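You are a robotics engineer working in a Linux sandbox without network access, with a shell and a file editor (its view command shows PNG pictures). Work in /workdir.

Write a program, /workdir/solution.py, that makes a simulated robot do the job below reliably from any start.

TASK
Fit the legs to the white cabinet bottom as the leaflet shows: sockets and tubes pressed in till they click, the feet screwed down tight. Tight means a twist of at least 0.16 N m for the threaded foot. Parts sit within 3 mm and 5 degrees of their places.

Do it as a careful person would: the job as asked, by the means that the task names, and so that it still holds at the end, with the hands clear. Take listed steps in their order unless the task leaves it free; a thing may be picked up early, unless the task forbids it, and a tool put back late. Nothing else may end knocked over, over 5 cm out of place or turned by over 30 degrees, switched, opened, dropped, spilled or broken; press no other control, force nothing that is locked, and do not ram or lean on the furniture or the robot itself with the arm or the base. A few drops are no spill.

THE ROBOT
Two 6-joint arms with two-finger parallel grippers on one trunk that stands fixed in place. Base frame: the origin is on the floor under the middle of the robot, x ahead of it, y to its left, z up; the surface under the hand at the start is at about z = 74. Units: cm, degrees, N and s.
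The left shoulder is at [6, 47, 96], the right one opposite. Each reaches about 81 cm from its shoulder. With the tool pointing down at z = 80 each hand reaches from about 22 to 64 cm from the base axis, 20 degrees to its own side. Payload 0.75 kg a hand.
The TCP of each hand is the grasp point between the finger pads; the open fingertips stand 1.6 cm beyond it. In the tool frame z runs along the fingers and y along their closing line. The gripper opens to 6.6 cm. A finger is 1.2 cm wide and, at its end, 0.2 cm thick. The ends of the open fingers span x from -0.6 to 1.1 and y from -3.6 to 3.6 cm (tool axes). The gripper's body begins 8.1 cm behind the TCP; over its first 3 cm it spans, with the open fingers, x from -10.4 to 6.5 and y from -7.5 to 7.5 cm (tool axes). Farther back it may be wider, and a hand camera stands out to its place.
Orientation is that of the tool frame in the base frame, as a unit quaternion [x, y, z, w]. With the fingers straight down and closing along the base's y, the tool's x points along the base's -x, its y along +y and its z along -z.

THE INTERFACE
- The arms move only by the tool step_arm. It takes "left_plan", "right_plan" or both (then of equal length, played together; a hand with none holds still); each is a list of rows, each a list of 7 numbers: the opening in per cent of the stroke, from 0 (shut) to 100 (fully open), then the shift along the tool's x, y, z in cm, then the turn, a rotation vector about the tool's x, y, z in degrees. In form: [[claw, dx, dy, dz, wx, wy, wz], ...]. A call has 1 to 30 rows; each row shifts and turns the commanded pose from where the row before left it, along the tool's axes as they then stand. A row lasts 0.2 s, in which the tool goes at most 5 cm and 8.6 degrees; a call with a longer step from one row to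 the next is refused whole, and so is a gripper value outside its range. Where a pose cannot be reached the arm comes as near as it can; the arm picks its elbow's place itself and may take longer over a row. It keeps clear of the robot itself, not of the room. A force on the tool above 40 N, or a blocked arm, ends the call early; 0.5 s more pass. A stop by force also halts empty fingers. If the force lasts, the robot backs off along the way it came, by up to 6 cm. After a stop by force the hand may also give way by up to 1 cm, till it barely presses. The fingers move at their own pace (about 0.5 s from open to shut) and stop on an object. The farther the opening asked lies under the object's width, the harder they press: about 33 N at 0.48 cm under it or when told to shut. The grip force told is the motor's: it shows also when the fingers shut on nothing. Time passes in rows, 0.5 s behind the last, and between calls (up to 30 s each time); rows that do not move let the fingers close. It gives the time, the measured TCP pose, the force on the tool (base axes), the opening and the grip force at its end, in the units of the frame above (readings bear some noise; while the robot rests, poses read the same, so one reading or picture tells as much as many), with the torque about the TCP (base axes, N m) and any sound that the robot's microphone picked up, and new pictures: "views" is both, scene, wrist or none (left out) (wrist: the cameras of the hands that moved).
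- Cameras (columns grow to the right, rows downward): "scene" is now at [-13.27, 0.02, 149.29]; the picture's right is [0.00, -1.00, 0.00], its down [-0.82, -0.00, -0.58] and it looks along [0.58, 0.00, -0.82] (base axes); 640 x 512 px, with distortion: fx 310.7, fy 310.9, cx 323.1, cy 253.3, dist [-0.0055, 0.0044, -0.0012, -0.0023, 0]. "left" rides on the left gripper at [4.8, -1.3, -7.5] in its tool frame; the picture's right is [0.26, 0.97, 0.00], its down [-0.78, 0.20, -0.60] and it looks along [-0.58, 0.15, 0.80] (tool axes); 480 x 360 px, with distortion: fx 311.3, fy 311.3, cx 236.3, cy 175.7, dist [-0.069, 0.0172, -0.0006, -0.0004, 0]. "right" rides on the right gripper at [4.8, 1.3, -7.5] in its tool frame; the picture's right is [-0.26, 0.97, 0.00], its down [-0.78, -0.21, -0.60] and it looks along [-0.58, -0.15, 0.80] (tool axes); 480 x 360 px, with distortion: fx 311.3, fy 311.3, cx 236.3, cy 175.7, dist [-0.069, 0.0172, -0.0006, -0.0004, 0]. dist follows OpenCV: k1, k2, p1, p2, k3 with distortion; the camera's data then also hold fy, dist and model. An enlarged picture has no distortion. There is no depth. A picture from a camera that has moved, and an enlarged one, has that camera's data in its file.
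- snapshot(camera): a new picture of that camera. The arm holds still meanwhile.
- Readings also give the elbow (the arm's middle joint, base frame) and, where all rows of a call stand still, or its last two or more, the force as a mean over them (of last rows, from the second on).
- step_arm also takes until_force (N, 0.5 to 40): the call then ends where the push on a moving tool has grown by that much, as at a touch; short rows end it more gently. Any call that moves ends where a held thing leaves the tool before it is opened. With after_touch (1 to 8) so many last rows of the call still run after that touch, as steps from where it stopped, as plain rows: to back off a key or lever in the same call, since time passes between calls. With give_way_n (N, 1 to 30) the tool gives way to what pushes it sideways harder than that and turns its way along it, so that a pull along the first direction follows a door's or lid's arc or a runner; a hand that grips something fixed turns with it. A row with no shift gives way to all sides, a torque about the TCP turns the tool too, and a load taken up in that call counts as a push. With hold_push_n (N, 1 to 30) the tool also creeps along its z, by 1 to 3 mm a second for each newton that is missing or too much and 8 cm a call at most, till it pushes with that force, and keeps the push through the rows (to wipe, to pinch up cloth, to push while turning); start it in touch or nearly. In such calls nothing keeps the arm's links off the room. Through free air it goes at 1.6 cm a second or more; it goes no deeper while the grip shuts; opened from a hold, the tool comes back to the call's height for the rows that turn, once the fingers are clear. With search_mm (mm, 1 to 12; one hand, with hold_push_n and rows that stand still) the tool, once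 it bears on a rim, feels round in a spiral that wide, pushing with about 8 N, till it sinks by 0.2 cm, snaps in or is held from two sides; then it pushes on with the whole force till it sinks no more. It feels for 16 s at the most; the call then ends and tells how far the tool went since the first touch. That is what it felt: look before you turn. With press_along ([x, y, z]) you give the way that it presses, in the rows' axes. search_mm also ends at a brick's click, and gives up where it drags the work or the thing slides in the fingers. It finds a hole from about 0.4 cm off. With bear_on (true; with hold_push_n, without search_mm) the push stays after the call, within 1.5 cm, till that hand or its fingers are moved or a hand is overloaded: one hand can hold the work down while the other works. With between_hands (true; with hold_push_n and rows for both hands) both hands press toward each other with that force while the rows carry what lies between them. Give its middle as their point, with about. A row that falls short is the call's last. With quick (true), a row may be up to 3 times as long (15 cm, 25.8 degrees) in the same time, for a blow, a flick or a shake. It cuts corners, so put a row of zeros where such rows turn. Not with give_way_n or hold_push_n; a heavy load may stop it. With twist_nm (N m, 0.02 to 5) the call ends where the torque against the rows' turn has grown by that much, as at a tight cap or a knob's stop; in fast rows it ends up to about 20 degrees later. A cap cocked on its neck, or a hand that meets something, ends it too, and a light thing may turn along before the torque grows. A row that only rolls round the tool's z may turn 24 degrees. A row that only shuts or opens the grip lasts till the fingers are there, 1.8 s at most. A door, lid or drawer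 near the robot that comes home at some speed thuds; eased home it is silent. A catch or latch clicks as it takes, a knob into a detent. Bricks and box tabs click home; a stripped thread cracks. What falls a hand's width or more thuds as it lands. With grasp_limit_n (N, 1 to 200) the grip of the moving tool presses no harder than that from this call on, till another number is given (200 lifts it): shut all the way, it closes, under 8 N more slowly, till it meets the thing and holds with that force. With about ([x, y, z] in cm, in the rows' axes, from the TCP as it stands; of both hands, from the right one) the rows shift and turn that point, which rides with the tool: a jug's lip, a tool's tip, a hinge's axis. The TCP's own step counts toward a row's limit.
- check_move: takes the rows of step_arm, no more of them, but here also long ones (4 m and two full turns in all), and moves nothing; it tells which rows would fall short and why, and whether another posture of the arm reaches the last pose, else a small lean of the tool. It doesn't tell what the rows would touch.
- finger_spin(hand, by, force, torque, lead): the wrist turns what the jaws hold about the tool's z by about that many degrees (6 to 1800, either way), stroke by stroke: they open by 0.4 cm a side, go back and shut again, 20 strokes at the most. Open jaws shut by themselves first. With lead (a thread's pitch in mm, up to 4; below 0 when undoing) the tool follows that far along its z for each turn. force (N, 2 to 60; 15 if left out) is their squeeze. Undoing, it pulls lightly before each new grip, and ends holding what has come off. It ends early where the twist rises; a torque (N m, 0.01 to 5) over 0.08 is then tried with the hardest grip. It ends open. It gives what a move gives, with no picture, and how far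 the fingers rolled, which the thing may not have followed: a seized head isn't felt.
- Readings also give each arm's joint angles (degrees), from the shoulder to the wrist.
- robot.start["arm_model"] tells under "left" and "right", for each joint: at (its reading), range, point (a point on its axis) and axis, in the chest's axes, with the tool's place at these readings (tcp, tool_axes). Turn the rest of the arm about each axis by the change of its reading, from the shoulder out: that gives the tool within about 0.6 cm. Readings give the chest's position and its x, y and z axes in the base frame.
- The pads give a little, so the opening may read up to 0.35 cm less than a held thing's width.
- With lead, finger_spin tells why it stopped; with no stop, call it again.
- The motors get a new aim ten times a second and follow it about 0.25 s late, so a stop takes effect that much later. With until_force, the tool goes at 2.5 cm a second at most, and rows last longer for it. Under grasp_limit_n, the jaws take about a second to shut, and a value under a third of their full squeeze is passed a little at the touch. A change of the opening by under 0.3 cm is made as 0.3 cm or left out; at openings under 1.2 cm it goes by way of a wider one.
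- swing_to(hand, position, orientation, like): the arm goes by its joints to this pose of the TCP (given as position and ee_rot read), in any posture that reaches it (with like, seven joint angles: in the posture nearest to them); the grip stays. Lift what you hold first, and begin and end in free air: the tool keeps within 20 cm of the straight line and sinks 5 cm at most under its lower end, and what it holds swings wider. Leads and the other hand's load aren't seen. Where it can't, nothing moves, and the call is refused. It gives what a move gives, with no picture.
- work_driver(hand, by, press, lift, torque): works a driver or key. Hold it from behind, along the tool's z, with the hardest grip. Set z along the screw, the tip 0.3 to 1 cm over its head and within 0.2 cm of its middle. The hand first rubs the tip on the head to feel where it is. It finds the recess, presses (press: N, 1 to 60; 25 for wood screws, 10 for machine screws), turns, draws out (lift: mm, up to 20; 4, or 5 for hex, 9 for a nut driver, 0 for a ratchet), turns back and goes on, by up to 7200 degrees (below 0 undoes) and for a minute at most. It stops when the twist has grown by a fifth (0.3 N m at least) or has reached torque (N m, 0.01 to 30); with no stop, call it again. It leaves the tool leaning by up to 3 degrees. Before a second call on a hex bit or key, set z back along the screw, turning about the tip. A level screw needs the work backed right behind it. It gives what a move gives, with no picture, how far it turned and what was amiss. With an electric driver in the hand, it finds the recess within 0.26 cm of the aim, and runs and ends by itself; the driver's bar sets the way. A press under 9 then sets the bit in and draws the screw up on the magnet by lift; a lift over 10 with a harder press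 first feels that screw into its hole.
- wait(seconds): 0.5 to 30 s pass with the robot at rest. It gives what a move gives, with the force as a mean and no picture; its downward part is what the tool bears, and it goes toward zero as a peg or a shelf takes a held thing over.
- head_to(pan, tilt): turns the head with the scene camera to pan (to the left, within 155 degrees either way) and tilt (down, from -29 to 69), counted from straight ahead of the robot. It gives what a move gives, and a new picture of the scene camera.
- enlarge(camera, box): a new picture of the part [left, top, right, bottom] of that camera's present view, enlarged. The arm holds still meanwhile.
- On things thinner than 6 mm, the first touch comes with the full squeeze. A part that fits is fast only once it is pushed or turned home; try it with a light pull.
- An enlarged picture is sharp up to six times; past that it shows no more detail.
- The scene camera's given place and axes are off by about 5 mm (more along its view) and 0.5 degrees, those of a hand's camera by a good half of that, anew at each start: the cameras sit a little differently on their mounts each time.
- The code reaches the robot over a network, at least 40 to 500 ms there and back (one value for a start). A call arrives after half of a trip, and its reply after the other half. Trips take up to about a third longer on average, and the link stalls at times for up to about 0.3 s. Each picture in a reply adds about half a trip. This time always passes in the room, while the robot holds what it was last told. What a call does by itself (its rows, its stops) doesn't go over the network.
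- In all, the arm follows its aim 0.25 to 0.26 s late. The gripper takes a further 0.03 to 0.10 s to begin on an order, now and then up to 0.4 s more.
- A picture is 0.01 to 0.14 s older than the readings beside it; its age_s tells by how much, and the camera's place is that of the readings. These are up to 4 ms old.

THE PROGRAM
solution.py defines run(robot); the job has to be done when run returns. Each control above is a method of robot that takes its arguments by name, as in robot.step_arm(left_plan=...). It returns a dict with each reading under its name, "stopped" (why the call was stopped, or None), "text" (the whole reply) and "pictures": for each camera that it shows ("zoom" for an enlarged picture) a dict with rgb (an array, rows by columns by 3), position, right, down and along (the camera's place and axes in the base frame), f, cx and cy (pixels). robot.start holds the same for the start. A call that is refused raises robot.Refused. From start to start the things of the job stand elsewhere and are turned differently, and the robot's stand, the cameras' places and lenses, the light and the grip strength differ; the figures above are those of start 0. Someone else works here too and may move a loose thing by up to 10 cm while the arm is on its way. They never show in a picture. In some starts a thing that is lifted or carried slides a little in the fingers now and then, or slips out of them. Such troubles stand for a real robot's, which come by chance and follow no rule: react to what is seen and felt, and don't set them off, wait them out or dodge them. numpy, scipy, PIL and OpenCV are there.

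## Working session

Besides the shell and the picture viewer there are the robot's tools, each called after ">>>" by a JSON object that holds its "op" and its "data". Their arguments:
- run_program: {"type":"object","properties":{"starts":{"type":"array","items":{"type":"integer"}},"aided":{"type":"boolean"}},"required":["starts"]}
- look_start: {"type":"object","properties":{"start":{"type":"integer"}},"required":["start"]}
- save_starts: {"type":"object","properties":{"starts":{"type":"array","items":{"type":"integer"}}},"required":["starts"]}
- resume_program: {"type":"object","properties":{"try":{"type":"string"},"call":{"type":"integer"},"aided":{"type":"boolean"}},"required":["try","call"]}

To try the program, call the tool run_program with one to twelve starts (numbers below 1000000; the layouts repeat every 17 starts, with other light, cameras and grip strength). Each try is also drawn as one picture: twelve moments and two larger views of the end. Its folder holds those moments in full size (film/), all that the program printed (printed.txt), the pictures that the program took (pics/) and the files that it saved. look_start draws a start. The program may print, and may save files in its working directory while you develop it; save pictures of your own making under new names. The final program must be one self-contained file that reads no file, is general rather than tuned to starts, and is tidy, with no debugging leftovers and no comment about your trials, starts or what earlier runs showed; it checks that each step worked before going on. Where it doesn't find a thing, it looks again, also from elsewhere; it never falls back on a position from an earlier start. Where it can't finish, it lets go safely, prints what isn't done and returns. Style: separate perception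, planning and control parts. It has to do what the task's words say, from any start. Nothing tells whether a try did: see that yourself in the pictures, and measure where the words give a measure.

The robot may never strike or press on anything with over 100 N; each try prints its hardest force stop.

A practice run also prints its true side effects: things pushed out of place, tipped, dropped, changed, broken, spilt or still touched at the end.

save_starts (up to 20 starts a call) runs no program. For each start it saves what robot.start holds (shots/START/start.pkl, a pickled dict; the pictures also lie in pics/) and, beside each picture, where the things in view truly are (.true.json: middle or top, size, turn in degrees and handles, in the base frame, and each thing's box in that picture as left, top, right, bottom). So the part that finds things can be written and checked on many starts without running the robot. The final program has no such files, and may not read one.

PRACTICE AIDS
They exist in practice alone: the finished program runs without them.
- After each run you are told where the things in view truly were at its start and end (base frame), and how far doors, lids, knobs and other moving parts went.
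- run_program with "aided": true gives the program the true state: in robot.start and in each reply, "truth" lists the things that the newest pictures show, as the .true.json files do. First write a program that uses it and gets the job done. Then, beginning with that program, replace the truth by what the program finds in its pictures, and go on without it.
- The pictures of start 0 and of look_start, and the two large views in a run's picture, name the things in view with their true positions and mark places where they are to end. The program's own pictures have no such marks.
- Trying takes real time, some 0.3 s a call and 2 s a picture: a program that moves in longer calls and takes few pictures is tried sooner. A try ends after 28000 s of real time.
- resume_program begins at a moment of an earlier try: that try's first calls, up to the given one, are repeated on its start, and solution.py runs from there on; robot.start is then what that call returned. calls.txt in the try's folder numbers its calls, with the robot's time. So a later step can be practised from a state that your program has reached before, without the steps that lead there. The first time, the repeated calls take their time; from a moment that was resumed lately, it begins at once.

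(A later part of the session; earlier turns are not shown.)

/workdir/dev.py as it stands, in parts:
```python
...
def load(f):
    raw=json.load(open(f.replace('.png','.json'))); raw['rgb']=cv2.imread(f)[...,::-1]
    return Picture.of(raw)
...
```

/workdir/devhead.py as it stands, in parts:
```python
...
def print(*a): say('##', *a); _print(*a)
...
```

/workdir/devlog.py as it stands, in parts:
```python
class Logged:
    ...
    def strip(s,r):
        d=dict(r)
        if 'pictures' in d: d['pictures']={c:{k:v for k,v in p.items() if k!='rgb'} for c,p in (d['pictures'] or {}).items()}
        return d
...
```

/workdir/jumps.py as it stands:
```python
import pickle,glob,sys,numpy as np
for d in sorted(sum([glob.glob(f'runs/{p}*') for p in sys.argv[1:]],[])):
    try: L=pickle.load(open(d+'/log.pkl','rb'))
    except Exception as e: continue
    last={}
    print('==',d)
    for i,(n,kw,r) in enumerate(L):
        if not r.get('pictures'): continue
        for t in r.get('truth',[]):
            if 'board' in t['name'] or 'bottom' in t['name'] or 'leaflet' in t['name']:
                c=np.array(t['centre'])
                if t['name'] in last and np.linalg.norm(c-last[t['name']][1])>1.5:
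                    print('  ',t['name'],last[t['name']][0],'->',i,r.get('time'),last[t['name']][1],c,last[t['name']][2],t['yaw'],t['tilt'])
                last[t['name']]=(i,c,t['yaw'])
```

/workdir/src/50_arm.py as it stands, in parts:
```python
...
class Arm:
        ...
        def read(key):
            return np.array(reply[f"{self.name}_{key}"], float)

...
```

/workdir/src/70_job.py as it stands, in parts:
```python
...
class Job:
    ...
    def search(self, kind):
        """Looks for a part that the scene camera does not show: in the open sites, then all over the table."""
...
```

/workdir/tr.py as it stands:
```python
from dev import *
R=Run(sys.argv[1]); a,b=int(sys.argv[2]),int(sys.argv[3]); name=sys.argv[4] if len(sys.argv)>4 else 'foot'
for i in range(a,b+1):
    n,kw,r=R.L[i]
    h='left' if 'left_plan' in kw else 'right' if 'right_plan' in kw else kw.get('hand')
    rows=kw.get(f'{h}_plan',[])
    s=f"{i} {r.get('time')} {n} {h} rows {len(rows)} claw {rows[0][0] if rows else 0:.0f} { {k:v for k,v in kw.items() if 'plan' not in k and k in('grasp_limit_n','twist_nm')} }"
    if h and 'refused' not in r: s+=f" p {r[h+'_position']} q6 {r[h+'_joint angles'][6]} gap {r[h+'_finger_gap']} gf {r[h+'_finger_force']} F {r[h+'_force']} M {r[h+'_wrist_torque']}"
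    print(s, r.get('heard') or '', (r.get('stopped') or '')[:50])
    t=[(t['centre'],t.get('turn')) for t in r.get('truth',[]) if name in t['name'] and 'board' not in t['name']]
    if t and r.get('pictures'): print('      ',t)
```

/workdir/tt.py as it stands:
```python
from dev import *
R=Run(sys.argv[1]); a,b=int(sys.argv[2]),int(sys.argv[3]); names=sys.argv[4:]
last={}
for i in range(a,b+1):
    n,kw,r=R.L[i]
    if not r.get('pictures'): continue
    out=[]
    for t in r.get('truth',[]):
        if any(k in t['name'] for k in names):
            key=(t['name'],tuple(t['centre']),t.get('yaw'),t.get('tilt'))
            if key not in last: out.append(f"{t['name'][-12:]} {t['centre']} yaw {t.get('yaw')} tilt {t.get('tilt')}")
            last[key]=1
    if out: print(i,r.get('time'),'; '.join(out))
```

```bash
cd /workdir && cat > scan.py <<'EOF'
import pickle,glob,sys,numpy as np,re
for d in sorted(sum([glob.glob(f'runs/{p}*') for p in sys.argv[1:]],[])):
    try: L=pickle.load(open(d+'/log.pkl','rb')); txt=open(d+'/dev.txt').read()
    except Exception as e: continue
    def at(s):
        m=re.search(r'^\s*(\d+)\s+\d+ '+s,txt,re.M); return int(m.group(1)) if m else 10**9
    lim={'socket':at('socket at'),'tube':at('tube at'),'foot':at('foot at'),'board':10**9}
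    print('==',d)
    seen={}
    for i,(n,kw,r) in enumerate(L):
        if not r.get('pictures'): continue
        for t in r.get('truth',[]):
            k='board' if 'board' in t['name'] else t['name'].split()[-1]
            if k not in lim or i>lim[k]: continue
            c=np.array(t['centre']); S=seen.setdefault(t['name'],[])
            if not S or min(np.linalg.norm(c-s) for s in S)>0.9:
                if len(S)>=(1 if k=='board' else 4): print('  ',i,r.get('time'),t['name'],c,'nearest old',min(S,key=lambda s:np.linalg.norm(c-s)))
                S.append(c)
EOF
python3 scan.py 020 021 022 023 024 025; python3 jumps.py 022 023 024 025 | grep -v "board" | cut -c1-150 | head -90
```

```text
== runs/020_start0
== runs/020_start1
== runs/020_start3
== runs/020_start6
== runs/021_start0
== runs/021_start3
== runs/022_start17
== runs/022_start18
== runs/022_start19
== runs/022_start20
== runs/023_start23
   75 182.5 leg tube [ 59.6 -50.9  75.9] nearest old [ 59.8 -48.9  75.8]
   75 182.5 leg tube [ 64.2 -41.8  78.9] nearest old [ 64.5 -40.5  78.9]
   75 182.5 threaded foot [ 55.1 -42.   76.6] nearest old [ 55.5 -41.1  76.6]
   158 None threaded foot [ 55.5 -32.6  76.6] nearest old [ 55.5 -30.9  76.6]
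   158 None threaded foot [ 43.  -49.8  75.5] nearest old [ 43.  -48.6  75.5]
   158 None threaded foot [ 46.6 -42.4  76.6] nearest old [ 47.  -41.1  76.6]
   158 None foot board [ 55.8 -37.8  75.3] nearest old [ 56.  -36.   75.3]
   175 None leg tube [ 64.1 -42.7  78.9] nearest old [ 64.2 -41.8  78.9]
== runs/023_start27
== runs/023_start31
== runs/023_start32
   702 None foot board [ 48.9 -48.9  75.3] nearest old [ 51.  -41.   75.3]
== runs/024_start21
== runs/024_start22
== runs/024_start24
== runs/024_start25
== runs/024_start26
== runs/024_start28
== runs/024_start29
== runs/024_start30
== runs/025_start17
== runs/025_start19
== runs/025_start23
   127 302.6 leg tube [ 38.7 -59.2   1.9] nearest old [ 59.8 -48.9  75.8]
   127 302.6 leg tube [ 65.  -43.3  78.9] nearest old [ 64.5 -40.5  78.9]
   127 302.6 threaded foot [ 56.  -33.6  76.6] nearest old [ 55.5 -30.9  76.6]
   127 302.6 threaded foot [ 56.  -43.8  76.6] nearest old [ 55.5 -41.1  76.6]
   127 302.6 threaded foot [ 44.1 -58.8  75.5] nearest old [ 43.  -48.6  75.5]
   127 302.6 threaded foot [ 47.4 -43.8  76.6] nearest old [ 47.  -41.1  76.6]
   127 302.6 foot board [ 56.5 -38.6  75.3] nearest old [ 56.  -36.   75.3]
   129 306.0 leg tube [ 50.1 -33.7   1.9] nearest old [ 38.7 -59.2   1.9]
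== runs/025_start24
== runs/025_start29
   88 204.3 leg tube [51.1  9.1 75.8] nearest old [50.9  7.9 75.8]
== runs/025_start30
== runs/025_start32
== runs/025_start33
== runs/022_start17
   drilled cabinet bottom 81 -> 98 185.0 [51.   0.  74.9] [42.5  1.6 74.9] -90.0 -81.0 0
== runs/022_start18
   drilled cabinet bottom 69 -> 85 190.5 [46.  -5.  74.9] [37.1 -3.9 74.9] -90.0 -81.0 0
   drilled cabinet bottom 780 -> 792 None [37.  -3.6 74.9] [44.7 -4.6 74.9] -82.0 -88.0 0
== runs/022_start19
   drilled cabinet bottom 69 -> 86 167.0 [51.  10.  74.9] [42.  15.4 74.9] -90.0 -84.0 0
   drilled cabinet bottom 690 -> 701 None [41.8 15.8 74.9] [49.8 10.1 74.9] -86.0 -91.0 0
== runs/022_start20
   drilled cabinet bottom 69 -> 86 195.3 [43.7  1.6 74.9] [37.5  1.8 74.9] 1.0 3.0 0
   drilled cabinet bottom 686 -> 698 None [37.1  2.8 74.9] [42.5  2.6 74.9] 0.0 -1.0 0
== runs/023_start23
   drilled cabinet bottom 69 -> 75 182.5 [54.4 -9.8 74.9] [ 53.1 -14.3  74.9] -4.0 -3.0 0
   drilled cabinet bottom 103 -> 123 271.3 [ 53.1 -14.3  74.9] [ 47.7 -13.5  74.9] -3.0 -2.0 0
   drilled cabinet bottom 140 -> 144 320.5 [ 47.5 -13.7  76.2] [ 63.  -11.8  76.5] 0.0 -3.0 7
   drilled cabinet bottom 144 -> 158 None [ 63.  -11.8  76.5] [51.8 -8.5 75.4] -3.0 -4.0 2
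   drilled cabinet bottom 160 -> 166 387.4 [51.8 -8.6 75.3] [ 68.6 -15.7  76.7] -3.0 0.0 7
   leaflet 160 -> 166 387.4 [87.9 -1.6 87.3] [90.6 -1.4 87.3] -82.0 -81.0 0
   drilled cabinet bottom 166 -> 175 None [ 68.6 -15.7  76.7] [ 68.5 -15.9  74.9] 0.0 0.0 0
== runs/023_start27
   drilled cabinet bottom 68 -> 84 176.2 [51.3  5.6 74.9] [44.7  5.7 74.9] 15.0 14.0 0
   drilled cabinet bottom 846 -> 857 None [41.3  7.1 74.9] [49.8  5.1 74.9] 7.0 14.0 0
== runs/023_start31
== runs/023_start32
   drilled cabinet bottom 69 -> 86 166.9 [ 51.  -10.   74.9] [40.9 -9.9 74.9] -90.0 -89.0 0
   drilled cabinet bottom 660 -> 668 1195.9 [ 40.  -12.1  74.9] [ 36.9 -17.4  76.4] -94.0 -107.0 5
   drilled cabinet bottom 694 -> 696 None [ 37.3 -15.6  77.7] [ 39.2 -45.2  81.4] -110.0 -140.0 24
   drilled cabinet bottom 698 -> 700 1266.6 [ 39.2 -45.2  81.5] [ 31.9 -16.7  76.3] -140.0 -156.0 11
   drilled cabinet bottom 700 -> 702 None [ 31.9 -16.7  76.3] [ 34.8 -36.6  79.6] -156.0 126.0 37
   drilled cabinet bottom 704 -> 706 1275.2 [ 34.8 -36.6  79.6] [ 26.2 -35.9  72.6] 126.0 130.0 48
   drilled cabinet bottom 706 -> 708 None [ 26.2 -35.9  72.6] [ 35.1 -38.2  79.7] 130.0 134.0 39
   drilled cabinet bottom 710 -> 712 1285.6 [ 35.1 -38.2  79.7] [ 37.4 -10.7  74.9] 134.0 -155.0 0
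   drilled cabinet bottom 712 -> 720 None [ 37.4 -10.7  74.9] [ 34.  -22.6  74.9] -155.0 -154.0 0
== runs/024_start21
   drilled cabinet bottom 81 -> 89 196.1 [46.  -4.7 74.9] [38.5 -3.3 74.9] -88.0 -80.0 0
   drilled cabinet bottom 761 -> 773 None [38.3 -3.7 74.9] [44.5 -4.1 74.9] -86.0 -91.0 0
== runs/024_start22
   drilled cabinet bottom 77 -> 90 192.3 [56.   0.  74.9] [46.2  0.1 74.9] -90.0 -87.0 0
   drilled cabinet bottom 541 -> 551 1069.0 [46.2 -0.1 74.9] [48.6 -3.9 74.9] -86.0 -89.0 0
   drilled cabinet bottom 559 -> 567 1111.5 [48.6 -3.9 74.9] [47.1 -2.9 74.9] -89.0 -93.0 0
   drilled cabinet bottom 599 -> 611 None [47.2 -3.3 74.9] [47.6  0.9 74.9] -95.0 -97.0 0
   drilled cabinet bottom 731 -> 741 1470.2 [47.4  1.2 74.9] [46.4  0.  74.9] -95.0 -95.0 0
   drilled cabinet bottom 913 -> 925 None [45.1  0.5 74.9] [57.  -3.2 74.9] -93.0 -91.0 0
== runs/024_start24
   drilled cabinet bottom 77 -> 87 201.8 [ 46.  -10.   74.9] [ 38.7 -12.7  74.9] -90.0 -92.0 0
== runs/024_start25
   drilled cabinet bottom 74 -> 85 188.6 [46.   0.  74.9] [37.6  1.5 74.9] -90.0 -81.0 0
   drilled cabinet bottom 708 -> 720 None [37.4  1.5 74.9] [44.4 -0.5 74.9] -84.0 -86.0 0
== runs/024_start26
   drilled cabinet bottom 75 -> 84 186.4 [ 46.  -10.   74.9] [37.1 -4.5 74.9] -90.0 -84.0 0
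   drilled cabinet bottom 680 -> 692 None [36.5 -4.  74.9] [44.1 -9.1 74.9] -86.0 -84.0 0
== runs/024_start28
   drilled cabinet bottom 77 -> 88 206.2 [46.   0.  74.9] [37.7  0.7 74.9] -90.0 -86.0 0
   drilled cabinet bottom 736 -> 748 None [37.4  1.2 74.9] [44.7  1.5 74.9] -88.0 -87.0 0
== runs/024_start29
   drilled cabinet bottom 75 -> 86 198.3 [ 50.  -10.   74.9] [41.8 -9.1 74.9] -91.0 -84.0 0
== runs/024_start30
   drilled cabinet bottom 76 -> 88 163.4 [45.4 11.1 74.9] [37.8 10.  74.9] -91.0 -82.0 0
== runs/025_start17
   drilled cabinet bottom 83 -> 90 181.4 [51.   0.  74.9] [42.6  1.4 74.9] -90.0 -82.0 0
   drilled cabinet bottom 90 -> 93 184.9 [42.6  1.4 74.9] [41.9  3.  74.9] -82.0 -87.0 0
   drilled cabinet bottom 578 -> 584 1000.4 [40.  -0.4 74.9] [43.6  2.3 74.9] -115.0 -108.0 0
   drilled cabinet bottom 590 -> 593 1011.4 [42.8  1.1 74.9] [41.9 -0.4 74.9] -98.0 -91.0 0
   drilled cabinet bottom 789 -> 795 1463.5 [40.9  0.7 74.9] [48.3 -0.3 74.9] -87.0 -95.0 0
== runs/025_start19
   drilled cabinet bottom 86 -> 96 181.4 [51.3  9.8 74.9] [42.3 15.1 74.9] -90.0 -84.0 0
   drilled cabinet bottom 780 -> 786 1463.1 [41.1 16.3 74.9] [49.6 10.1 74.9] -88.0 -90.0 0
== runs/025_start23
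   drilled cabinet bottom 69 -> 76 191.8 [54.4 -9.8 74.9] [ 53.4 -11.9  74.9] -4.0 -11.0 0
   drilled cabinet bottom 76 -> 86 207.1 [ 53.4 -11.9  74.9] [ 48.5 -12.   74.9] -11.0 -2.0 0
   drilled cabinet bottom 122 -> 127 302.6 [ 48.5 -12.   74.9] [ 47.8 -15.4  74.9] -3.0 2.0 0
== runs/025_start24
   drilled cabinet bottom 77 -> 84 200.1 [ 46.  -10.   74.9] [ 38.7 -12.5  74.9] -90.0 -92.0 0
   drilled cabinet bottom 348 -> 354 757.5 [ 38.2 -11.8  74.9] [36.3 -5.5 74.9] -89.0 -93.0 0
   drilled cabinet bottom 787 -> 793 1781.9 [35.5 -5.4 74.9] [42.8 -8.4 74.9] -95.0 -80.0 0
== runs/025_start29
   drilled cabinet bottom 76 -> 85 199.9 [ 50.  -10.1  74.9] [42.6 -8.5 74.9] -91.0 -83.0 0
   drilled cabinet bottom 85 -> 88 204.3 [42.6 -8.5 74.9] [41.7 -6.8 74.9] -83.0 -89.0 0
== runs/025_start30
   drilled cabinet bottom 75 -> 83 156.4 [45.4 11.1 74.9] [38.3 10.5 74.9] -91.0 -79.0 0
   drilled cabinet bottom 682 -> 688 1223.4 [36.7 10.6 74.9] [42.9 11.5 74.9] -82.0 -86.0 0
== runs/025_start32
   drilled cabinet bottom 74 -> 83 166.4 [ 51.  -10.   74.9] [41.6 -9.7 75. ] -90.0 -89.0 0
   drilled cabinet bottom 83 -> 86 169.8 [41.6 -9.7 75. ] [ 42.3 -11.6  75.4] -89.0 -82.0 2
   drilled cabinet bottom 667 -> 673 1105.6 [ 42.2 -11.3  74.9] [41.7 -4.5 74.9] -81.0 -91.0 0
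   drilled cabinet bottom 956 -> 962 1743.9 [40.8 -3.3 74.9] [49.  -9.  74.9] -88.0 -87.0 0
== runs/025_start33
   drilled cabinet bottom 76 -> 81 170.0 [50.6  5.2 74.9] [38.9  6.9 74.9] 177.0 -175.0 0
   drilled cabinet bottom 733 -> 739 1454.7 [38.4  6.4 74.9] [48.   5.9 74.9] -180.0 -180.0 0
```

```bash
cd /workdir && sed -n 28,50p runs/023_start23/dev.txt; python3 tr.py 23:23 68 78 bottom; python3 tt.py 23:23 60 200 bottom board| cut -c1-250;  python3 tr.py 23:32 656 669 bottom
```

```text
  67    172    held 0.70 gap 4.08 moved [-0.   -0.   -0.    0.09 -0.04  0.03]
  67    172    panel 0.86 moved [ 0.04 -0.   -0.   -0.   -0.    0.02]
  67    172    place (9.0, -7.8) cost 2.1
  69    174    held 0.71 gap 4.08 moved [-0.    0.    0.   -0.04  0.01 -0.01]
  69    174    panel 0.86 moved [-0.02 -0.    0.01 -0.    0.    0.01]
  70    176      down [0.03 0.1  1.75] bias [-0.02 -0.06  0.12]
  71    177      down [-0.06 -0.01  1.49] bias [ 0.02 -0.05  0.16]
  72    178      down [-0.05 -0.05  1.28] bias [ 0.05 -0.02  0.18]
  72    178    near [-0.05 -0.05  1.28]
  73    180    probe [ 0.09 -0.18  1.21] F [-10.4  12.7   6.5]
  75    182    held 0.72 gap 4.07 moved [ 0.13 -0.01 -0.13  0.89  2.23 -3.65]
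  75    182    panel 0.27 moved [-0.94 -0.94  0.03 -0.01  0.03 -1.04]
  75    182 ## the panel is not where it was seen
  79    189    held 0.74 gap 4.07 moved [ 0.    0.   -0.01 -0.    0.02 -0.07]
  81    192    put [ 0.01 -0.08 -0.    0.01 -0.18  0.24] F [ 5.7 -7.  11.5]
  90    207    slab 1.81 moved [-1.36 -4.46 -0.01  0.    0.    0.69]
  90    207    slab 1.44 moved [-0.15 -0.8   0.    0.    0.   -2.48]
  90    207 socket at [49.88  8.01 75.96] tilt 0 to (9.0, -7.8) by left cost 3.6
  92    224    part 0.71 at [49.92  8.   75.94] tilt 0 off [ 0.03 -0.01 -0.02]
  92    224    pick cost 3.6 lean 20 roll [0. 0. 0.] opening 6.0
  94    228    at grasp [-0.06  0.03  0.12  0.1  -0.01  0.01] F [-9.7  8.9  3.6]
  97    233    held 0.69 gap 4.08 moved [-0.03  0.03  0.08 -0.15 -0.28 -0.02]
 101    239    held 0.65 gap 4.08 moved [-0.01 -0.    0.02  0.07  0.07  0.08]
68 173.2 step_arm left rows 2 claw 0 {} p [45.72, -1.18, 80.8] q6 -155.4 gap 4.08 gf 32.6 F [-15.2, 19.4, 1.0] M [-0.14, -0.16, 0.02]  
69 174.3 step_arm left rows 1 claw 0 {} p [45.76, -1.23, 80.83] q6 -155.4 gap 4.08 gf 33.0 F [-14.6, 18.6, 0.7] M [-0.2, -0.21, 0.0]  
       [([54.4, -9.8, 74.9], None)]
70 175.9 step_arm left rows 2 claw 0 {} p [45.77, -1.22, 79.94] q6 -155.4 gap 4.08 gf 33.0 F [-0.5, 1.3, 3.1] M [0.18, 0.21, 0.02]  
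71 177.0 step_arm left rows 1 claw 0 {} p [45.68, -1.34, 79.68] q6 -155.2 gap 4.08 gf 33.0 F [10.4, -11.4, 0.1] M [0.19, 0.23, -0.03]  
72 178.1 step_arm left rows 1 claw 0 {} p [45.68, -1.37, 79.47] q6 -155.2 gap 4.08 gf 33.0 F [9.5, -10.9, 0.4] M [0.19, 0.22, -0.01]  
73 179.5 step_arm left rows 2 claw 0 {} p [45.81, -1.48, 79.39] q6 -155.0 gap 4.08 gf 32.8 F [-10.4, 12.7, 6.5] M [-0.03, 0.2, -0.06]  
74 181.4 step_arm left rows 4 claw 0 {} p [45.84, -1.54, 80.75] q6 -155.0 gap 4.07 gf 32.9 F [0.4, -1.1, -5.0] M [-0.2, -0.15, 0.01]  
75 182.5 step_arm left rows 1 claw 0 {} p [45.85, -1.51, 80.81] q6 -155.0 gap 4.07 gf 33.1 F [-1.2, 0.6, -5.7] M [-0.18, -0.18, 0.01]  
       [([53.1, -14.3, 74.9], None)]
76 184.6 step_arm left rows 2 claw 0 {} p [45.64, -1.18, 85.45] q6 -155.2 gap 4.07 gf 33.0 F [14.5, -18.3, -1.5] M [-0.14, -0.17, -0.02]  
77 186.3 step_arm left rows 4 claw 0 {} p [49.99, 7.6, 85.18] q6 -148.6 gap 4.07 gf 33.2 F [17.1, -14.7, -1.6] M [0.14, 0.23, -0.02]  
78 188.1 step_arm left rows 4 claw 0 {} p [49.89, 7.8, 80.89] q6 -148.2 gap 4.07 gf 32.9 F [2.9, -1.5, 3.6] M [0.14, 0.21, 0.0]  
62 159.3 binet bottom [54.4, -9.8, 74.9] yaw -4.0 tilt 0; socket board [56.0, 26.0, 75.3] yaw -90.0 tilt 0; foot board [56.0, -36.0, 75.3] yaw -90.0 tilt 0
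75 182.5 binet bottom [53.1, -14.3, 74.9] yaw -3.0 tilt 0; foot board [55.9, -36.8, 75.3] yaw -93.0 tilt 0
123 271.3 binet bottom [47.7, -13.5, 74.9] yaw -2.0 tilt 0
140 313.6 binet bottom [47.5, -13.7, 76.2] yaw 0.0 tilt 5
144 320.5 binet bottom [63.0, -11.8, 76.5] yaw -3.0 tilt 7
158 None binet bottom [51.8, -8.5, 75.4] yaw -4.0 tilt 2; foot board [55.8, -37.8, 75.3] yaw -92.0 tilt 0
159 None binet bottom [51.8, -8.5, 75.4] yaw -3.0 tilt 2
160 None binet bottom [51.8, -8.6, 75.3] yaw -3.0 tilt 2
166 387.4 binet bottom [68.6, -15.7, 76.7] yaw 0.0 tilt 7
175 None binet bottom [68.5, -15.9, 74.9] yaw 0.0 tilt 0; foot board [55.8, -37.9, 75.3] yaw -92.0 tilt 0
656 1164.0 step_arm right rows 1 claw 0 {} p [33.22, -3.4, 85.8] q6 151.0 gap 4.9 gf 8.7 F [4.9, 8.3, -8.6] M [-0.24, -0.13, 0.15]  
657 1166.7 step_arm right rows 3 claw 100 {'grasp_limit_n': 200} p [33.24, -3.43, 85.8] q6 150.9 gap 6.57 gf 0.0 F [-0.7, -1.4, -0.4] M [0.14, 0.01, 0.0]  
658 1173.3 step_arm right rows 30 claw 100 {} p [33.07, -2.94, 87.09] q6 -75.9 gap 6.57 gf 0.0 F [9.0, 14.4, -1.6] M [-0.11, 0.11, -0.03]  
659 1175.8 step_arm right rows 10 claw 100 {} p [32.98, -3.19, 87.11] q6 -153.3 gap 6.57 gf 0.0 F [-0.1, 1.9, -4.3] M [0.23, -0.18, 0.01]  
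660 1176.6 step_arm right rows 1 claw 100 {} p [32.99, -3.19, 87.12] q6 -153.5 gap 6.57 gf 0.2 F [7.6, 14.3, -1.2] M [-0.26, 0.16, 0.02]  
       [([40.0, -12.1, 74.9], None)]
661 1178.0 step_arm right rows 3 claw 100 {} p [33.05, -3.35, 85.95] q6 -153.4 gap 6.57 gf 0.0 F [-1.5, -1.5, 2.3] M [-0.19, 0.13, 0.01]  
662 1181.0 step_arm right rows 6 claw 0 {'grasp_limit_n': 9} p [33.07, -3.22, 85.84] q6 -153.1 gap 4.86 gf 8.6 F [4.0, 5.8, 8.3] M [-0.24, 0.19, -0.06]  
663 1185.0 step_arm right rows 17 claw 0 {} p [33.07, -2.98, 85.76] q6 -53.5 gap 4.86 gf 7.8 F [-9.4, -15.6, 0.2] M [0.3, -0.13, 0.02]  
664 1188.0 step_arm right rows 17 claw 0 {} p [34.3, -3.15, 86.55] q6 10.4 gap 4.83 gf 0.1 F [4.4, 8.0, -3.0] M [0.24, -0.07, -0.06] pop, pop, thud, thud stopped in row 13 (right hand): the force on the t
665 1189.4 step_arm right rows 3 claw 100 {'grasp_limit_n': 200} p [34.23, -3.27, 86.6] q6 10.2 gap 6.61 gf 0.0 F [6.8, 9.7, -0.8] M [-0.19, 0.22, -0.07]  
666 1194.4 step_arm right rows 22 claw 100 {} p [33.0, -2.71, 89.24] q6 -153.3 gap 6.61 gf 0.0 F [7.0, 12.3, -0.4] M [-0.22, 0.06, -0.01]  
667 1195.2 swing_to right rows 0 claw 0 {} p [33.03, -2.69, 89.25] q6 -153.5 gap 6.61 gf 0.1 F [0.5, 1.0, -0.4] M [0.12, 0.02, 0.0]  
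668 1195.9 step_arm right rows 1 claw 100 {} p [33.03, -2.69, 89.26] q6 -153.5 gap 6.61 gf 0.2 F [0.3, 1.7, -0.9] M [0.12, -0.02, -0.03]  
       [([36.9, -17.4, 76.4], None)]
669 1203.5 step_arm right rows 30 claw 100 {} p [35.5, -55.01, 103.96] q6 -18.1 gap 6.61 gf 0.0 F [7.5, -1.5, 1.3] M [-0.13, -0.25, 0.04]  Traceback (most recent call last):
  File "/workdir/tt.py", line 5, in <module>
    n,kw,r=R.L[i]
           ~~~^^^
IndexError: list index out of range
```

```bash
cd /workdir && cat > mk.py <<'EOF'
import pickle,sys
L=pickle.load(open('runs/025_start23/log.pkl','rb'))
calls=[L[i][1] for i in range(123,127)]
open('solution.py','w').write(f'''
CALLS={calls!r}
def show(tag,r):
    print(tag,r['time'],r['right_position'],r['right_finger_gap'],r['right_force'],r.get('heard'),[(t['name'][-6:],t['centre'],t.get('yaw'),t.get('tilt')) for t in r.get('truth',[]) if 'bottom' in t['name'] or ('socket' in t['name'] and t['centre'][1]<5)])
def run(robot):
    for k,kw in enumerate(CALLS):
        kw=dict(kw); rows=kw.pop('right_plan')
        if k<3:
            show(k,robot.step_arm(right_plan=rows,views='wrist',**kw))
            robot.wait(seconds=3)
            show('w',robot.step_arm(right_plan=[[rows[-1][0],0,0,0,0,0,0]],views='wrist'))
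        else:
            for row in rows: show(k,robot.step_arm(right_plan=[row],views='wrist',**kw))
    robot.wait(seconds=10)
    show('w',robot.step_arm(right_plan=[[0,0,0,0,0,0,0]],views='wrist'))
''')
print(calls[-1])
EOF
python3 mk.py
```

```text
{'right_plan': [[0.0, 1.6895010378905226, 0.675081390982335, -2.0683172376487136, -1.5792155624518573, 1.6612636911891023, -0.4795407028612105], [0.0, 0.5381447065660225, 0.08874265973513928, -1.027950263409572, -0.07198312048146498, -0.027218390912570927, 0.058643683293500073], [0.0, 0.6003693339101375, 0.11867326833570502, -1.0572552683443845, -0.12281789108792356, 0.04686804839300535, 0.03681435000966735], [0.0, 0.5397128816351895, 0.0875335938522781, -1.027659974974938, -0.07393698060799846, -0.027108131061789567, 0.06317679371887142]]}
```

>>> {"op": "resume_program", "data": {"try": "025_start23", "call": 122, "aided": true}}

```text
start 23: the program ran to its end; ended at 333 s after 15 calls; force stops 0; side effects: legs socket1 is still touched; picture: runs/026_start23/film.png
truly, at the start (base frame, cm): drilled cabinet bottom middle [54.4, -9.8, 74.9], turned -4.0 degrees; leg socket middle [58.6, 41.9, 76.3], turned 1.0 degrees; leg socket middle [60.6, 12.3, 75.8], turned 4.0 degrees; leg socket middle [44.4, 38.8, 75.8], turned 1.0 degrees; leg socket middle [67.7, 11.4, 75.8], turned 137.0 degrees; leg tube middle [46.2, 13.3, 75.9], turned -70.0 degrees; leg tube middle [59.8, -48.9, 75.8], turned -9.0 degrees; leg tube middle [64.5, 21.5, 78.9], turned -90.0 degrees; leg tube middle [64.5, -40.5, 78.9], turned -90.0 degrees; threaded foot middle [55.5, -30.9, 76.6], turned -90.0 degrees; threaded foot middle [55.5, -41.1, 76.6], turned -90.0 degrees; threaded foot middle [43.0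, -48.6, 75.5], turned 65.0 degrees; threaded foot middle [47.0, -41.1, 76.6], turned -90.0 degrees; foot board middle [56.0, -36.0, 75.3], turned -90.0 degrees
truly, at the end (base frame, cm): drilled cabinet bottom middle [48.5, -12.0, 74.9], turned -3.0 degrees; leg socket middle [58.6, 41.9, 76.3], turned 1.0 degrees; leg socket middle [50.5, -4.1, 81.9], turned 18.0 degrees; leg socket middle [39.9, -3.8, 76.6], turned 177.0 degrees; leg socket middle [67.7, 11.4, 75.8], turned 137.0 degrees; leg tube middle [46.2, 13.3, 75.9], turned -70.0 degrees; leg tube middle [59.8, -48.9, 75.8], turned -9.0 degrees; leg tube middle [64.5, 21.5, 78.9], turned -90.0 degrees; leg tube middle [64.5, -40.8, 78.9], turned -91.0 degrees; threaded foot middle [55.5, -31.1, 76.6], turned -90.0 degrees; threaded foot middle [55.4, -41.3, 76.6], turned -90.0 degrees; threaded foot middle [43.0, -48.6, 75.5], turned 65.0 degrees; threaded foot middle [47.0, -41.2, 76.6], turned -90.0 degrees; socket board middle [56.0, 26.0, 75.3], turned -90.0 degrees; foot board middle [56.0, -36.2, 75.3], turned -91.0 degrees; leaflet middle [87.9, -1.6, 87.3], turned -82.0 degrees
0 295.2 [49.26, -6.02, 81.63] 6.0 [-9.2, -7.2, 2.3] None [('bottom', [48.5, -12.0, 74.9], -3.0, 0), ('socket', [50.2, -4.4, 77.8], 15.0, 0), ('socket', [39.9, -3.8, 76.6], 177.0, 0)]
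w 300.5 [49.34, -5.9, 81.66] 6.0 [-6.5, -4.1, 2.9] None [('bottom', [48.5, -12.0, 74.9], -3.0, 0), ('socket', [50.2, -4.4, 77.8], 15.0, 0), ('socket', [39.9, -3.8, 76.6], 177.0, 0)]
1 302.6 [49.63, -4.43, 78.71] 6.0 [-9.0, -7.6, 3.2] None [('bottom', [48.5, -12.0, 74.9], -3.0, 0), ('socket', [50.2, -4.4, 77.8], 15.0, 0), ('socket', [39.9, -3.8, 76.6], 177.0, 0)]
w 307.9 [49.69, -4.32, 78.72] 6.0 [-5.9, -5.0, 3.2] None [('bottom', [48.5, -12.0, 74.9], -3.0, 0), ('socket', [50.2, -4.4, 77.8], 15.0, 0), ('socket', [39.9, -3.8, 76.6], 177.0, 0)]
2 309.8 [49.69, -4.18, 78.79] 4.08 [-8.8, -5.4, 1.4] None [('bottom', [48.5, -12.0, 74.9], -3.0, 0), ('socket', [50.3, -4.2, 77.8], 18.0, 2), ('socket', [39.9, -3.8, 76.6], 177.0, 0)]
w 315.1 [49.71, -4.16, 78.75] 4.08 [-5.5, -3.8, 2.3] None [('bottom', [48.5, -12.0, 74.9], -3.0, 0), ('socket', [50.3, -4.2, 77.8], 18.0, 2), ('socket', [39.9, -3.8, 76.6], 177.0, 0)]
3 316.4 [49.98, -4.06, 79.09] 4.08 [-2.7, -2.4, -3.8] None [('bottom', [48.5, -12.0, 74.9], -3.0, 0), ('socket', [50.6, -4.1, 78.2], 18.0, 2), ('socket', [39.9, -3.8, 76.6], 177.0, 0)]
3 317.7 [50.01, -4.11, 80.01] 4.08 [3.5, 3.1, -5.8] None [('bottom', [48.5, -12.0, 74.9], -3.0, 0), ('socket', [50.6, -4.1, 79.1], 18.0, 2), ('socket', [39.9, -3.8, 76.6], 177.0, 0)]
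3 319.1 [49.97, -4.09, 81.18] 4.08 [3.1, 3.2, -4.3] None [('bottom', [48.5, -12.0, 74.9], -3.0, 0), ('socket', [50.5, -4.1, 80.3], 18.0, 2), ('socket', [39.9, -3.8, 76.6], 177.0, 0)]
3 320.4 [49.93, -4.12, 82.31] 4.08 [4.6, 2.6, -4.4] None [('bottom', [48.5, -12.0, 74.9], -3.0, 0), ('socket', [50.5, -4.2, 81.4], 18.0, 2), ('socket', [39.9, -3.8, 76.6], 177.0, 0)]
w 332.7 [49.97, -4.06, 82.78] 4.08 [4.7, 3.5, -3.9] None [('bottom', [48.5, -12.0, 74.9], -3.0, 0), ('socket', [50.5, -4.1, 81.9], 18.0, 2), ('socket', [39.9, -3.8, 76.6], 177.0, 0)]
```

```bash
cd /workdir && cat > mk.py <<'EOF'
import pickle,sys
L=pickle.load(open('runs/025_start23/log.pkl','rb'))
calls=[L[i][1] for i in range(123,128)]
open('solution.py','w').write(f'''
import time
CALLS={calls!r}
def show(tag,r):
    print(tag,r['time'],r['right_position'],r['right_finger_gap'],r['right_force'],r.get('heard'),[(t['name'][-6:],t['centre'],t.get('yaw'),t.get('tilt')) for t in r.get('truth',[]) if 'bottom' in t['name'] or ('socket' in t['name'] and t['centre'][1]<5)])
def run(robot):
    time.sleep(0.9)
    for k,kw in enumerate(CALLS):
        show(k,robot.step_arm(**kw))
''')
EOF
python3 mk.py
```

```text
(no output)
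```

>>> {"op": "resume_program", "data": {"try": "025_start23", "call": 122, "aided": true}}

```text
start 23: the program ran to its end; ended at 303 s after 5 calls; force stops 0; side effects: legs socket1 is still touched; picture: runs/027_start23/film.png
truly, at the start (base frame, cm): drilled cabinet bottom middle [54.4, -9.8, 74.9], turned -4.0 degrees; leg socket middle [58.6, 41.9, 76.3], turned 1.0 degrees; leg socket middle [60.6, 12.3, 75.8], turned 4.0 degrees; leg socket middle [44.4, 38.8, 75.8], turned 1.0 degrees; leg socket middle [67.7, 11.4, 75.8], turned 137.0 degrees; leg tube middle [46.2, 13.3, 75.9], turned -70.0 degrees; leg tube middle [59.8, -48.9, 75.8], turned -9.0 degrees; leg tube middle [64.5, 21.5, 78.9], turned -90.0 degrees; leg tube middle [64.5, -40.5, 78.9], turned -90.0 degrees; threaded foot middle [55.5, -30.9, 76.6], turned -90.0 degrees; threaded foot middle [55.5, -41.1, 76.6], turned -90.0 degrees; threaded foot middle [43.0, -48.6, 75.5], turned 65.0 degrees; threaded foot middle [47.0, -41.1, 76.6], turned -90.0 degrees; foot board middle [56.0, -36.0, 75.3], turned -90.0 degrees
truly, at the end (base frame, cm): drilled cabinet bottom middle [48.6, -11.8, 74.9], turned -3.0 degrees; leg socket middle [58.6, 41.9, 76.3], turned 1.0 degrees; leg socket middle [50.3, -4.1, 81.6], turned 15.0 degrees; leg socket middle [40.1, -3.5, 76.6], turned 177.0 degrees; leg socket middle [67.7, 11.4, 75.8], turned 137.0 degrees; leg tube middle [46.2, 13.3, 75.9], turned -70.0 degrees; leg tube middle [59.8, -48.9, 75.8], turned -9.0 degrees; leg tube middle [64.5, 21.5, 78.9], turned -90.0 degrees; leg tube middle [64.5, -40.8, 78.9], turned -91.0 degrees; threaded foot middle [55.5, -31.1, 76.6], turned -90.0 degrees; threaded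 foot middle [55.4, -41.3, 76.6], turned -90.0 degrees; threaded foot middle [43.0, -48.6, 75.5], turned 65.0 degrees; threaded foot middle [47.0, -41.2, 76.6], turned -90.0 degrees; socket board middle [56.0, 26.0, 75.3], turned -90.0 degrees; foot board middle [56.0, -36.2, 75.3], turned -91.0 degrees; leaflet middle [87.9, -1.6, 87.3], turned -82.0 degrees
0 296.0 [49.28, -6.02, 81.63] 6.0 [-8.7, -8.1, 2.4] None [('bottom', [48.5, -12.0, 74.9], -3.0, 0), ('socket', [50.2, -4.4, 77.8], 15.0, 0), ('socket', [39.9, -3.8, 76.6], 177.0, 0)]
1 298.0 [49.52, -4.36, 78.68] 6.0 [-9.3, -8.6, 2.4] None [('bottom', [48.5, -12.0, 74.9], -3.0, 0), ('socket', [50.2, -4.4, 77.8], 15.0, 0), ('socket', [39.9, -3.8, 76.6], 177.0, 0)]
2 299.7 [49.77, -4.06, 78.93] 4.08 [-1.4, -2.6, 2.7] None [('bottom', [48.6, -11.8, 74.9], -3.0, 0), ('socket', [50.4, -4.0, 78.1], 15.0, 1), ('socket', [40.1, -3.5, 76.6], 177.0, 0)]
3 301.4 [49.74, -4.24, 82.33] 4.08 [-1.2, -1.5, -5.7] None [('bottom', [48.6, -11.8, 74.9], -3.0, 0), ('socket', [50.3, -4.1, 81.5], 15.0, 1), ('socket', [40.1, -3.5, 76.6], 177.0, 0)]
4 302.6 [49.76, -4.21, 82.4] 4.08 [0.2, -0.9, -5.3] None [('bottom', [48.6, -11.8, 74.9], -3.0, 0), ('socket', [50.3, -4.1, 81.6], 15.0, 1), ('socket', [40.1, -3.5, 76.6], 177.0, 0)]
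```

```bash
cd /workdir && grep -H "socket at \[.* 77\.[5-9][0-9 ]*\] tilt [0-3] " runs/02[0-5]_*/dev.txt | cut -c1-130; echo; grep -h -B0 "  probe" runs/02[2-5]_*/dev.txt | wc -l; cat > kick.py <<'EOF'
import glob,re,numpy as np
for f in sorted(glob.glob('runs/02[2-5]_*/dev.txt')):
    lines=open(f).read().splitlines(); kind=None
    for k,l in enumerate(lines):
        m=re.search(r'(socket|tube|foot) at',l)
        if m: kind=m.group(1)
        m=re.search(r'panel ([\d.]+) moved \[(.*)\]',l)
        if m and 'slide' not in lines[k-1]:
            d=np.array(m.group(2).split(),float)
            if np.hypot(d[0],d[1])>0.7 or abs(d[5])>3: print(f[5:-8],kind,l.strip(),'| prev:',lines[k-1].strip()[:60])
EOF
python3 kick.py | cut -c1-200
```

```text
runs/020_start0/dev.txt: 113    222 socket at [37.95 -0.1  77.76] tilt 0 to (-9.0, -7.8) by right cost 0.8
runs/020_start1/dev.txt: 142    269 socket at [35.99 -0.04 77.77] tilt 0 to (-9.0, -7.8) by right cost 0.0
runs/020_start6/dev.txt: 234    433 socket at [ 42.06 -12.09  77.75] tilt 0 to (9.0, 7.8) by right cost 0.0
runs/022_start17/dev.txt: 124    228 socket at [40.01 -2.07 77.76] tilt 0 to (-9.0, -7.8) by right cost 0.9
runs/022_start17/dev.txt: 188    327 socket at [42.04  9.96 77.77] tilt 0 to (9.0, -7.8) by left cost 0.0
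runs/022_start18/dev.txt: 143    293 socket at [36.37 -0.3  77.76] tilt 0 to (-9.0, -7.8) by right cost 0.0
runs/023_start23/dev.txt: 131    284 socket at [37.88 -5.06 77.8 ] tilt 1 to (-9.0, -7.8) by right cost 4.1
runs/023_start31/dev.txt: 151    293 socket at [38.05 -6.02 77.76] tilt 0 to (-9.0, -7.8) by right cost 0.1
runs/023_start32/dev.txt: 143    256 socket at [40.07 -2.01 77.77] tilt 0 to (-9.0, -7.8) by right cost 0.0
runs/023_start32/dev.txt: 200    353 socket at [ 39.98 -15.68  77.76] tilt 0 to (-9.0, 7.8) by right cost 0.0
runs/024_start22/dev.txt: 149    297 socket at [41.88 -2.14 77.77] tilt 0 to (-9.0, -7.8) by right cost 1.2
runs/024_start22/dev.txt: 206    405 socket at [46.04 -8.14 77.77] tilt 0 to (-9.0, 7.8) by right cost 0.0
runs/024_start24/dev.txt: 180    365 socket at [37.99 -4.07 77.75] tilt 0 to (-9.0, -7.8) by right cost 0.0
runs/024_start26/dev.txt: 145    281 socket at [38.09 -6.05 77.75] tilt 0 to (-9.0, -7.8) by right cost 0.0
runs/024_start29/dev.txt: 154    322 socket at [41.88 -2.07 77.76] tilt 0 to (-9.0, -7.8) by right cost 0.0
runs/024_start29/dev.txt: 212    432 socket at [42.17 -2.1  77.77] tilt 0 to (-9.0, 7.8) by right cost 0.0
runs/025_start17/dev.txt: 126    235 socket at [42.01 10.04 77.76] tilt 0 to (-9.0, -7.8) by right cost 7.6
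runs/025_start23/dev.txt: 119    277 socket at [50.04 -4.05 77.76] tilt 0 to (-9.0, -7.8) by right cost 7.2
runs/025_start24/dev.txt: 186    376 socket at [37.88 -1.85 77.77] tilt 0 to (-9.0, -7.8) by right cost 0.0
runs/025_start29/dev.txt: 153    332 socket at [37.84 -8.01 77.76] tilt 0 to (-9.0, -7.8) by right cost 0.0
runs/025_start29/dev.txt: 214    447 socket at [ 42.08 -13.94  77.77] tilt 0 to (-9.0, 7.8) by right cost 0.0
runs/025_start32/dev.txt: 163    283 socket at [41.99 -5.96 77.76] tilt 0 to (-9.0, -7.8) by right cost 0.0
runs/025_start32/dev.txt: 219    373 socket at [ 42.07 -17.77  77.76] tilt 0 to (-9.0, 7.8) by right cost 0.0
runs/025_start33/dev.txt: 178    313 socket at [40.13 14.07 77.76] tilt 0 to (-9.0, -7.8) by left cost 0.0

665
022_start17 foot 525    916    panel 0.60 moved [ 0.23 -1.38  0.01 -0.07 -0.54 -3.18] | prev: 520    910    tighten gone 0.23 torque [-0.08 -0.93  0.07]
022_start17 foot 537    935    panel 0.66 moved [ 0.72 -1.12 -0.03 -0.01  0.05 -0.57] | prev: 532    928    tighten gone 0.23 torque [-0.28 -0.03  0.34]
022_start20 foot 508    989    panel 0.83 moved [ 0.18  0.9   0.02 -0.03 -0.08  1.05] | prev: 503    983    tighten gone 0.20 torque [ 0.22 -0.36  0.62]
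023_start23 socket 75    182    panel 0.27 moved [-0.94 -0.94  0.03 -0.01  0.03 -1.04] | prev: 75    182    held 0.72 gap 4.07 moved [ 0.13 -0.01 -0.13  0.
023_start23 socket 144    320    panel 0.05 moved [-1.32  0.91 -0.03  0.03  0.02 -2.54] | prev: 144    320    held 0.62 gap 3.95 moved [-0.2  -0.07 -0.08  1
023_start27 foot 621   1102    panel 0.39 moved [-1.02 -0.76  0.01  0.09  0.21 -2.51] | prev: 618   1099    stroke 0 total 120
023_start27 foot 646   1147    panel 0.29 moved [-0.93 -0.16 -0.19 -0.1  -0.27 -1.62] | prev: 643   1144    stroke 0 total 125
023_start32 foot 612   1069    panel 0.52 moved [ 0.33 -0.86 -0.02  0.42 -0.01 -3.3 ] | prev: 609   1065    stroke 0 total 1185
023_start32 foot 668   1196    panel 0.16 moved [ 0.81 -0.83  0.07 -0.04  0.02  1.06] | prev: 664   1188    stroke 165 total 775
023_start32 foot 677   1222    panel 0.55 moved [-0.18  0.49  0.14 -0.31  0.31 -4.65] | prev: 674   1206    slab 1.39 moved [ -2.47  -5.52   0.08  -0.05  
023_start32 foot 694   1256    panel 0.18 moved [ 0.77  1.55  0.24 -0.1  -0.25  3.36] | prev: 694   1256    held 0.66 gap 4.86 moved [ 0.    0.   -0.01  0
023_start32 foot 700   1267    panel 0.13 moved [ 0.67 -0.24 -0.03  0.06  0.16  0.95] | prev: 700   1267    held 0.63 gap 4.83 moved [ -0.1    0.01   0.04
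023_start32 foot 706   1275    panel 0.13 moved [-0.93 -0.33 -0.02 -0.01 -0.15  1.38] | prev: 706   1275    held 0.51 gap 4.83 moved [ -0.57   0.05   0.06
023_start32 foot 748   1340    panel 0.12 moved [ 0.73  0.16  0.37  0.52  0.21 -4.7 ] | prev: 746   1332    slab 0.22 moved [ 0.23 -0.61  0.    0.    0.  
023_start32 foot 755   1356    panel 0.12 moved [ 0.67  0.1   0.31  0.55  0.35 -4.79] | prev: 753   1349    slab 0.22 moved [ 0.2  -0.39  0.    0.    0.  
024_start21 foot 669   1284    panel 0.74 moved [-0.55 -0.44  0.    0.02  0.05 -1.97] | prev: 666   1276    stroke 200 total 1115
024_start22 foot 551   1069    panel 0.29 moved [-1.86  0.92  0.68  0.67  0.17 -4.62] | prev: 548   1065    stroke 0 total 1075
024_start22 foot 567   1112    panel 0.70 moved [-1.77  0.47  0.01  0.08  0.18 -2.73] | prev: 563   1103    stroke 130 total 130
024_start22 foot 741   1470    panel 0.39 moved [-1.16 -1.15  0.02 -0.39  0.02  1.29] | prev: 738   1466    stroke 0 total 1000
025_start17 foot 544    928    panel 0.73 moved [-0.87 -0.39  0.    0.19 -0.28 -2.55] | prev: 541    920    stroke 140 total 1120
025_start17 foot 554    941    panel 0.62 moved [-1.14 -1.69  0.02 -0.1   0.14 -5.86] | prev: 551    937    stroke 0 total 1160
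025_start17 foot 560    962    panel 0.69 moved [-1.03 -0.48  0.03 -0.17  0.14 -2.99] | prev: 557    956    stroke 100 total 1260
025_start23 socket 76    192    panel 0.85 moved [-0.09 -1.15 -0.05 -0.06  0.04 -6.52] | prev: 75    191    in [-0.41 -0.82  0.38] F [ 5.1 -8.7  7.3]
025_start23 socket 129    306    panel 0.18 moved [-1.29 -0.03 -0.04  0.    0.01 -0.48] | prev: 129    306    held 0.72 gap 4.08 moved [ 0.   -0.   -0.    0
025_start24 foot 678   1515    panel 0.76 moved [-0.68 -0.28  0.03 -0.01 -0.06 -1.91] | prev: 675   1506    stroke 200 total 1115
```

```bash
cd /workdir && awk '$1>=505 && $1<=600' runs/025_start17/dev.txt | cut -c1-170
```

```text
 505    820    turn 0 miss [-0.15  0.02 -0.06 -0.19  0.04  0.28] torque [ 0.15 -0.04  0.08] F [-14.1 -13.7   0.7]
 506    822    turn 20 miss [-0.16  0.09 -0.06 -0.02 -0.05  0.23] torque [ 0.12 -0.17  0.13] F [-14.7 -16.   -0.4]
 506    822    stroke 140 total 420
 509    829    panel 0.78 moved [ 0.01 -0.02 -0.01  0.02 -0.02 -0.06]
 509    829    height 0.70 miss [ 0.01 -0.    0.76] tilt 0.6 upright True
 512    838    turn 0 miss [-0.21 -0.14 -0.26 -0.3   0.31 -0.02] torque [-0.11  0.13  0.05] F [-5.9 -5.5  0.9]
 513    841    turn 20 miss [-0.21 -0.15 -0.26 -0.36  0.07  0.02] torque [ 0.32 -0.11  0.07] F [-14.4 -17.2  -0.1]
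 513    841    stroke 140 total 560
 516    848    panel 0.78 moved [-0.24 -0.21 -0.01 -0.03 -0.   -0.67]
 516    848    height 0.68 miss [0.02 0.01 0.58] tilt 0.4 upright True
 519    857    turn 0 miss [-0.27 -0.13 -0.16 -0.24  0.06  0.06] torque [ 0.34 -0.07  0.1 ] F [-14.7 -14.7   0. ]
 520    859    turn 20 miss [-0.26 -0.09 -0.16 -0.22  0.01  0.18] torque [ 0.19 -0.07  0.05] F [-15.2 -15.8  -0.8]
 520    859    stroke 140 total 700
 523    866    panel 0.78 moved [-0.21 -0.17  0.01  0.    0.   -0.51]
 523    866    height 0.68 miss [0.03 0.   0.41] tilt 0.3 upright True
 526    876    turn 0 miss [-0.58 -0.25 -1.18 -0.56  0.78  0.26] torque [0.21 0.1  0.1 ] F [-8.2 -7.9 -5.9]
 527    879    turn 20 miss [-0.6  -0.16 -1.13 -0.45  1.03  0.04] torque [ 0.39 -0.12  0.09] F [-17.3 -16.7  -6.5]
 527    879    stroke 140 total 840
 530    886    panel 0.68 moved [-0.28 -0.21  0.02 -0.14  0.12 -0.68]
 530    886    height 0.69 miss [-0.12  0.2   0.23] tilt 0.5 upright True
 533    897    turn 0 miss [-0.71 -0.17 -1.3  -0.75  1.1   0.15] torque [ 0.27 -0.09  0.05] F [-15.  -14.4  -7.8]
 534    900    turn 20 miss [-0.8  -0.12 -1.18 -0.62  1.08  0.62] torque [ 0.22 -0.13  0.1 ] F [-16.4 -16.   -6.7]
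 534    900    stroke 140 total 980
 537    906    panel 0.66 moved [-0.3  -0.21 -0.   -0.09  0.11 -0.81]
 537    906    height 0.66 miss [-0.18  0.27  0.06] tilt 0.9 upright True
 540    917    turn 0 miss [-0.68 -0.26 -1.04 -0.27  0.89  0.24] torque [ 0.44 -0.04  0.13] F [-10.1 -10.6  -5.3]
 541    920    turn 20 miss [-0.66 -0.47 -1.07 -0.74  0.88  0.93] torque [ 0.32 -0.17  0.33] F [-15.7 -17.2  -5.7]
 541    920    stroke 140 total 1120
 544    928    panel 0.73 moved [-0.87 -0.39  0.    0.19 -0.28 -2.55]
 544    928    height 0.68 miss [ 0.02 -0.   -0.02] tilt 0.6 upright True
 547    933    tighten gone 1.47 torque [-0.06  0.64  0.18] F [15.4 13.1  4.5] moved [-0.36 -0.43 -0.03]
 548    934    tighten gone 1.89 torque [-0.29  0.99  0.24] F [15.3 11.   4.9] moved [-0.37 -0.53  0.03]
 549    935    tighten gone 1.80 torque [-0.07  0.43  0.3 ] F [13.  11.9  3.6] moved [-0.4  -0.46  0.  ]
 550    936    tighten gone 1.78 torque [-0.11  0.39  0.26] F [12.8 12.2  3.3] moved [-0.43 -0.46  0.01]
 551    937    stroke 0 total 1160
 554    941    panel 0.62 moved [-1.14 -1.69  0.02 -0.1   0.14 -5.86]
 554    941    height 0.66 miss [-0.06 -0.01 -0.05] tilt 3.4 upright True
 557    956    turn 0 miss [-0.06 -0.49 -0.21 -0.27 -0.33  0.83] torque [ 0.19 -0.09  0.24] F [ -6.2 -10.7  -0.1]
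 557    956    stroke 100 total 1260
 560    962    panel 0.69 moved [-1.03 -0.48  0.03 -0.17  0.14 -2.99]
 560    962    height 0.67 miss [-0.15  0.16 -0.1 ] tilt 0.5 upright True
 563    966    tighten gone 1.29 torque [-0.12  0.43  0.13] F [13.  11.9  3.8] moved [-0.37 -0.36 -0.03]
 564    968    tighten gone 1.87 torque [-0.26  0.93  0.29] F [12.8 10.9  5.9] moved [-0.4  -0.45  0.02]
 565    969    tighten gone 1.64 torque [-0.16  0.38  0.43] F [11.3 11.3  5. ] moved [-0.36 -0.38 -0.01]
 566    970    tighten gone 1.90 torque [-0.25  0.4   0.35] F [11.8 11.   5.5] moved [-0.42 -0.48  0.  ]
 570    977 ## foot 1 is fast
 575    982    slab 1.73 moved [-0.5  -1.36 -0.03  0.19 -0.27 -8.6 ]
 578    992    panel 0.79 moved [-0.03 -0.01  0.    0.1   0.1  -0.08]
 578    992    height 0.67 miss [ 0.04  0.02 -0.07] tilt 0.7 upright True
 580    995    at grasp [-0.14 -0.09  0.11  0.19 -0.06  0.02] F [-0.4  2.6  4.1]
 581    997    goal [ 4.  3.  0. -0. -0.  8.]
 582    998    slide [-0.53 -0.03 -0.02 -0.25  0.43 -0.66] F [-12.  -13.3   2.6]
 584   1000    panel 0.77 moved [-0.02 -0.01 -0.    0.12  0.15 -0.59]
 584   1000    goal [-1.  0.  0. -0. -0.  8.]
 585   1002    slide [ 0.15 -0.16  0.03 -0.02 -0.11 -2.15] F [ 9.9 13.3 -3.2]
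 587   1004    panel 0.78 moved [ 0.02  0.01  0.02  0.14 -0.12 -0.6 ]
 587   1004    goal [-1.  0.  0. -0. -0.  8.]
 588   1006    slide [ 0.19 -0.12 -0.02  0.29 -0.03 -2.38] F [ 9.6 12.2 -3.4]
 590   1008    panel 0.76 moved [ 0.01 -0.03 -0.01  0.06 -0.11 -0.6 ]
 590   1008    goal [-1.  -1.5  0.  -0.   0.   8. ]
 591   1010    slide [-0.05  0.15 -0.01  0.44 -0.07 -0.89] F [ 6.3  9.7 -5.1]
 593   1011    panel 0.77 moved [-0.01 -0.06 -0.   -0.07  0.03 -0.14]
```

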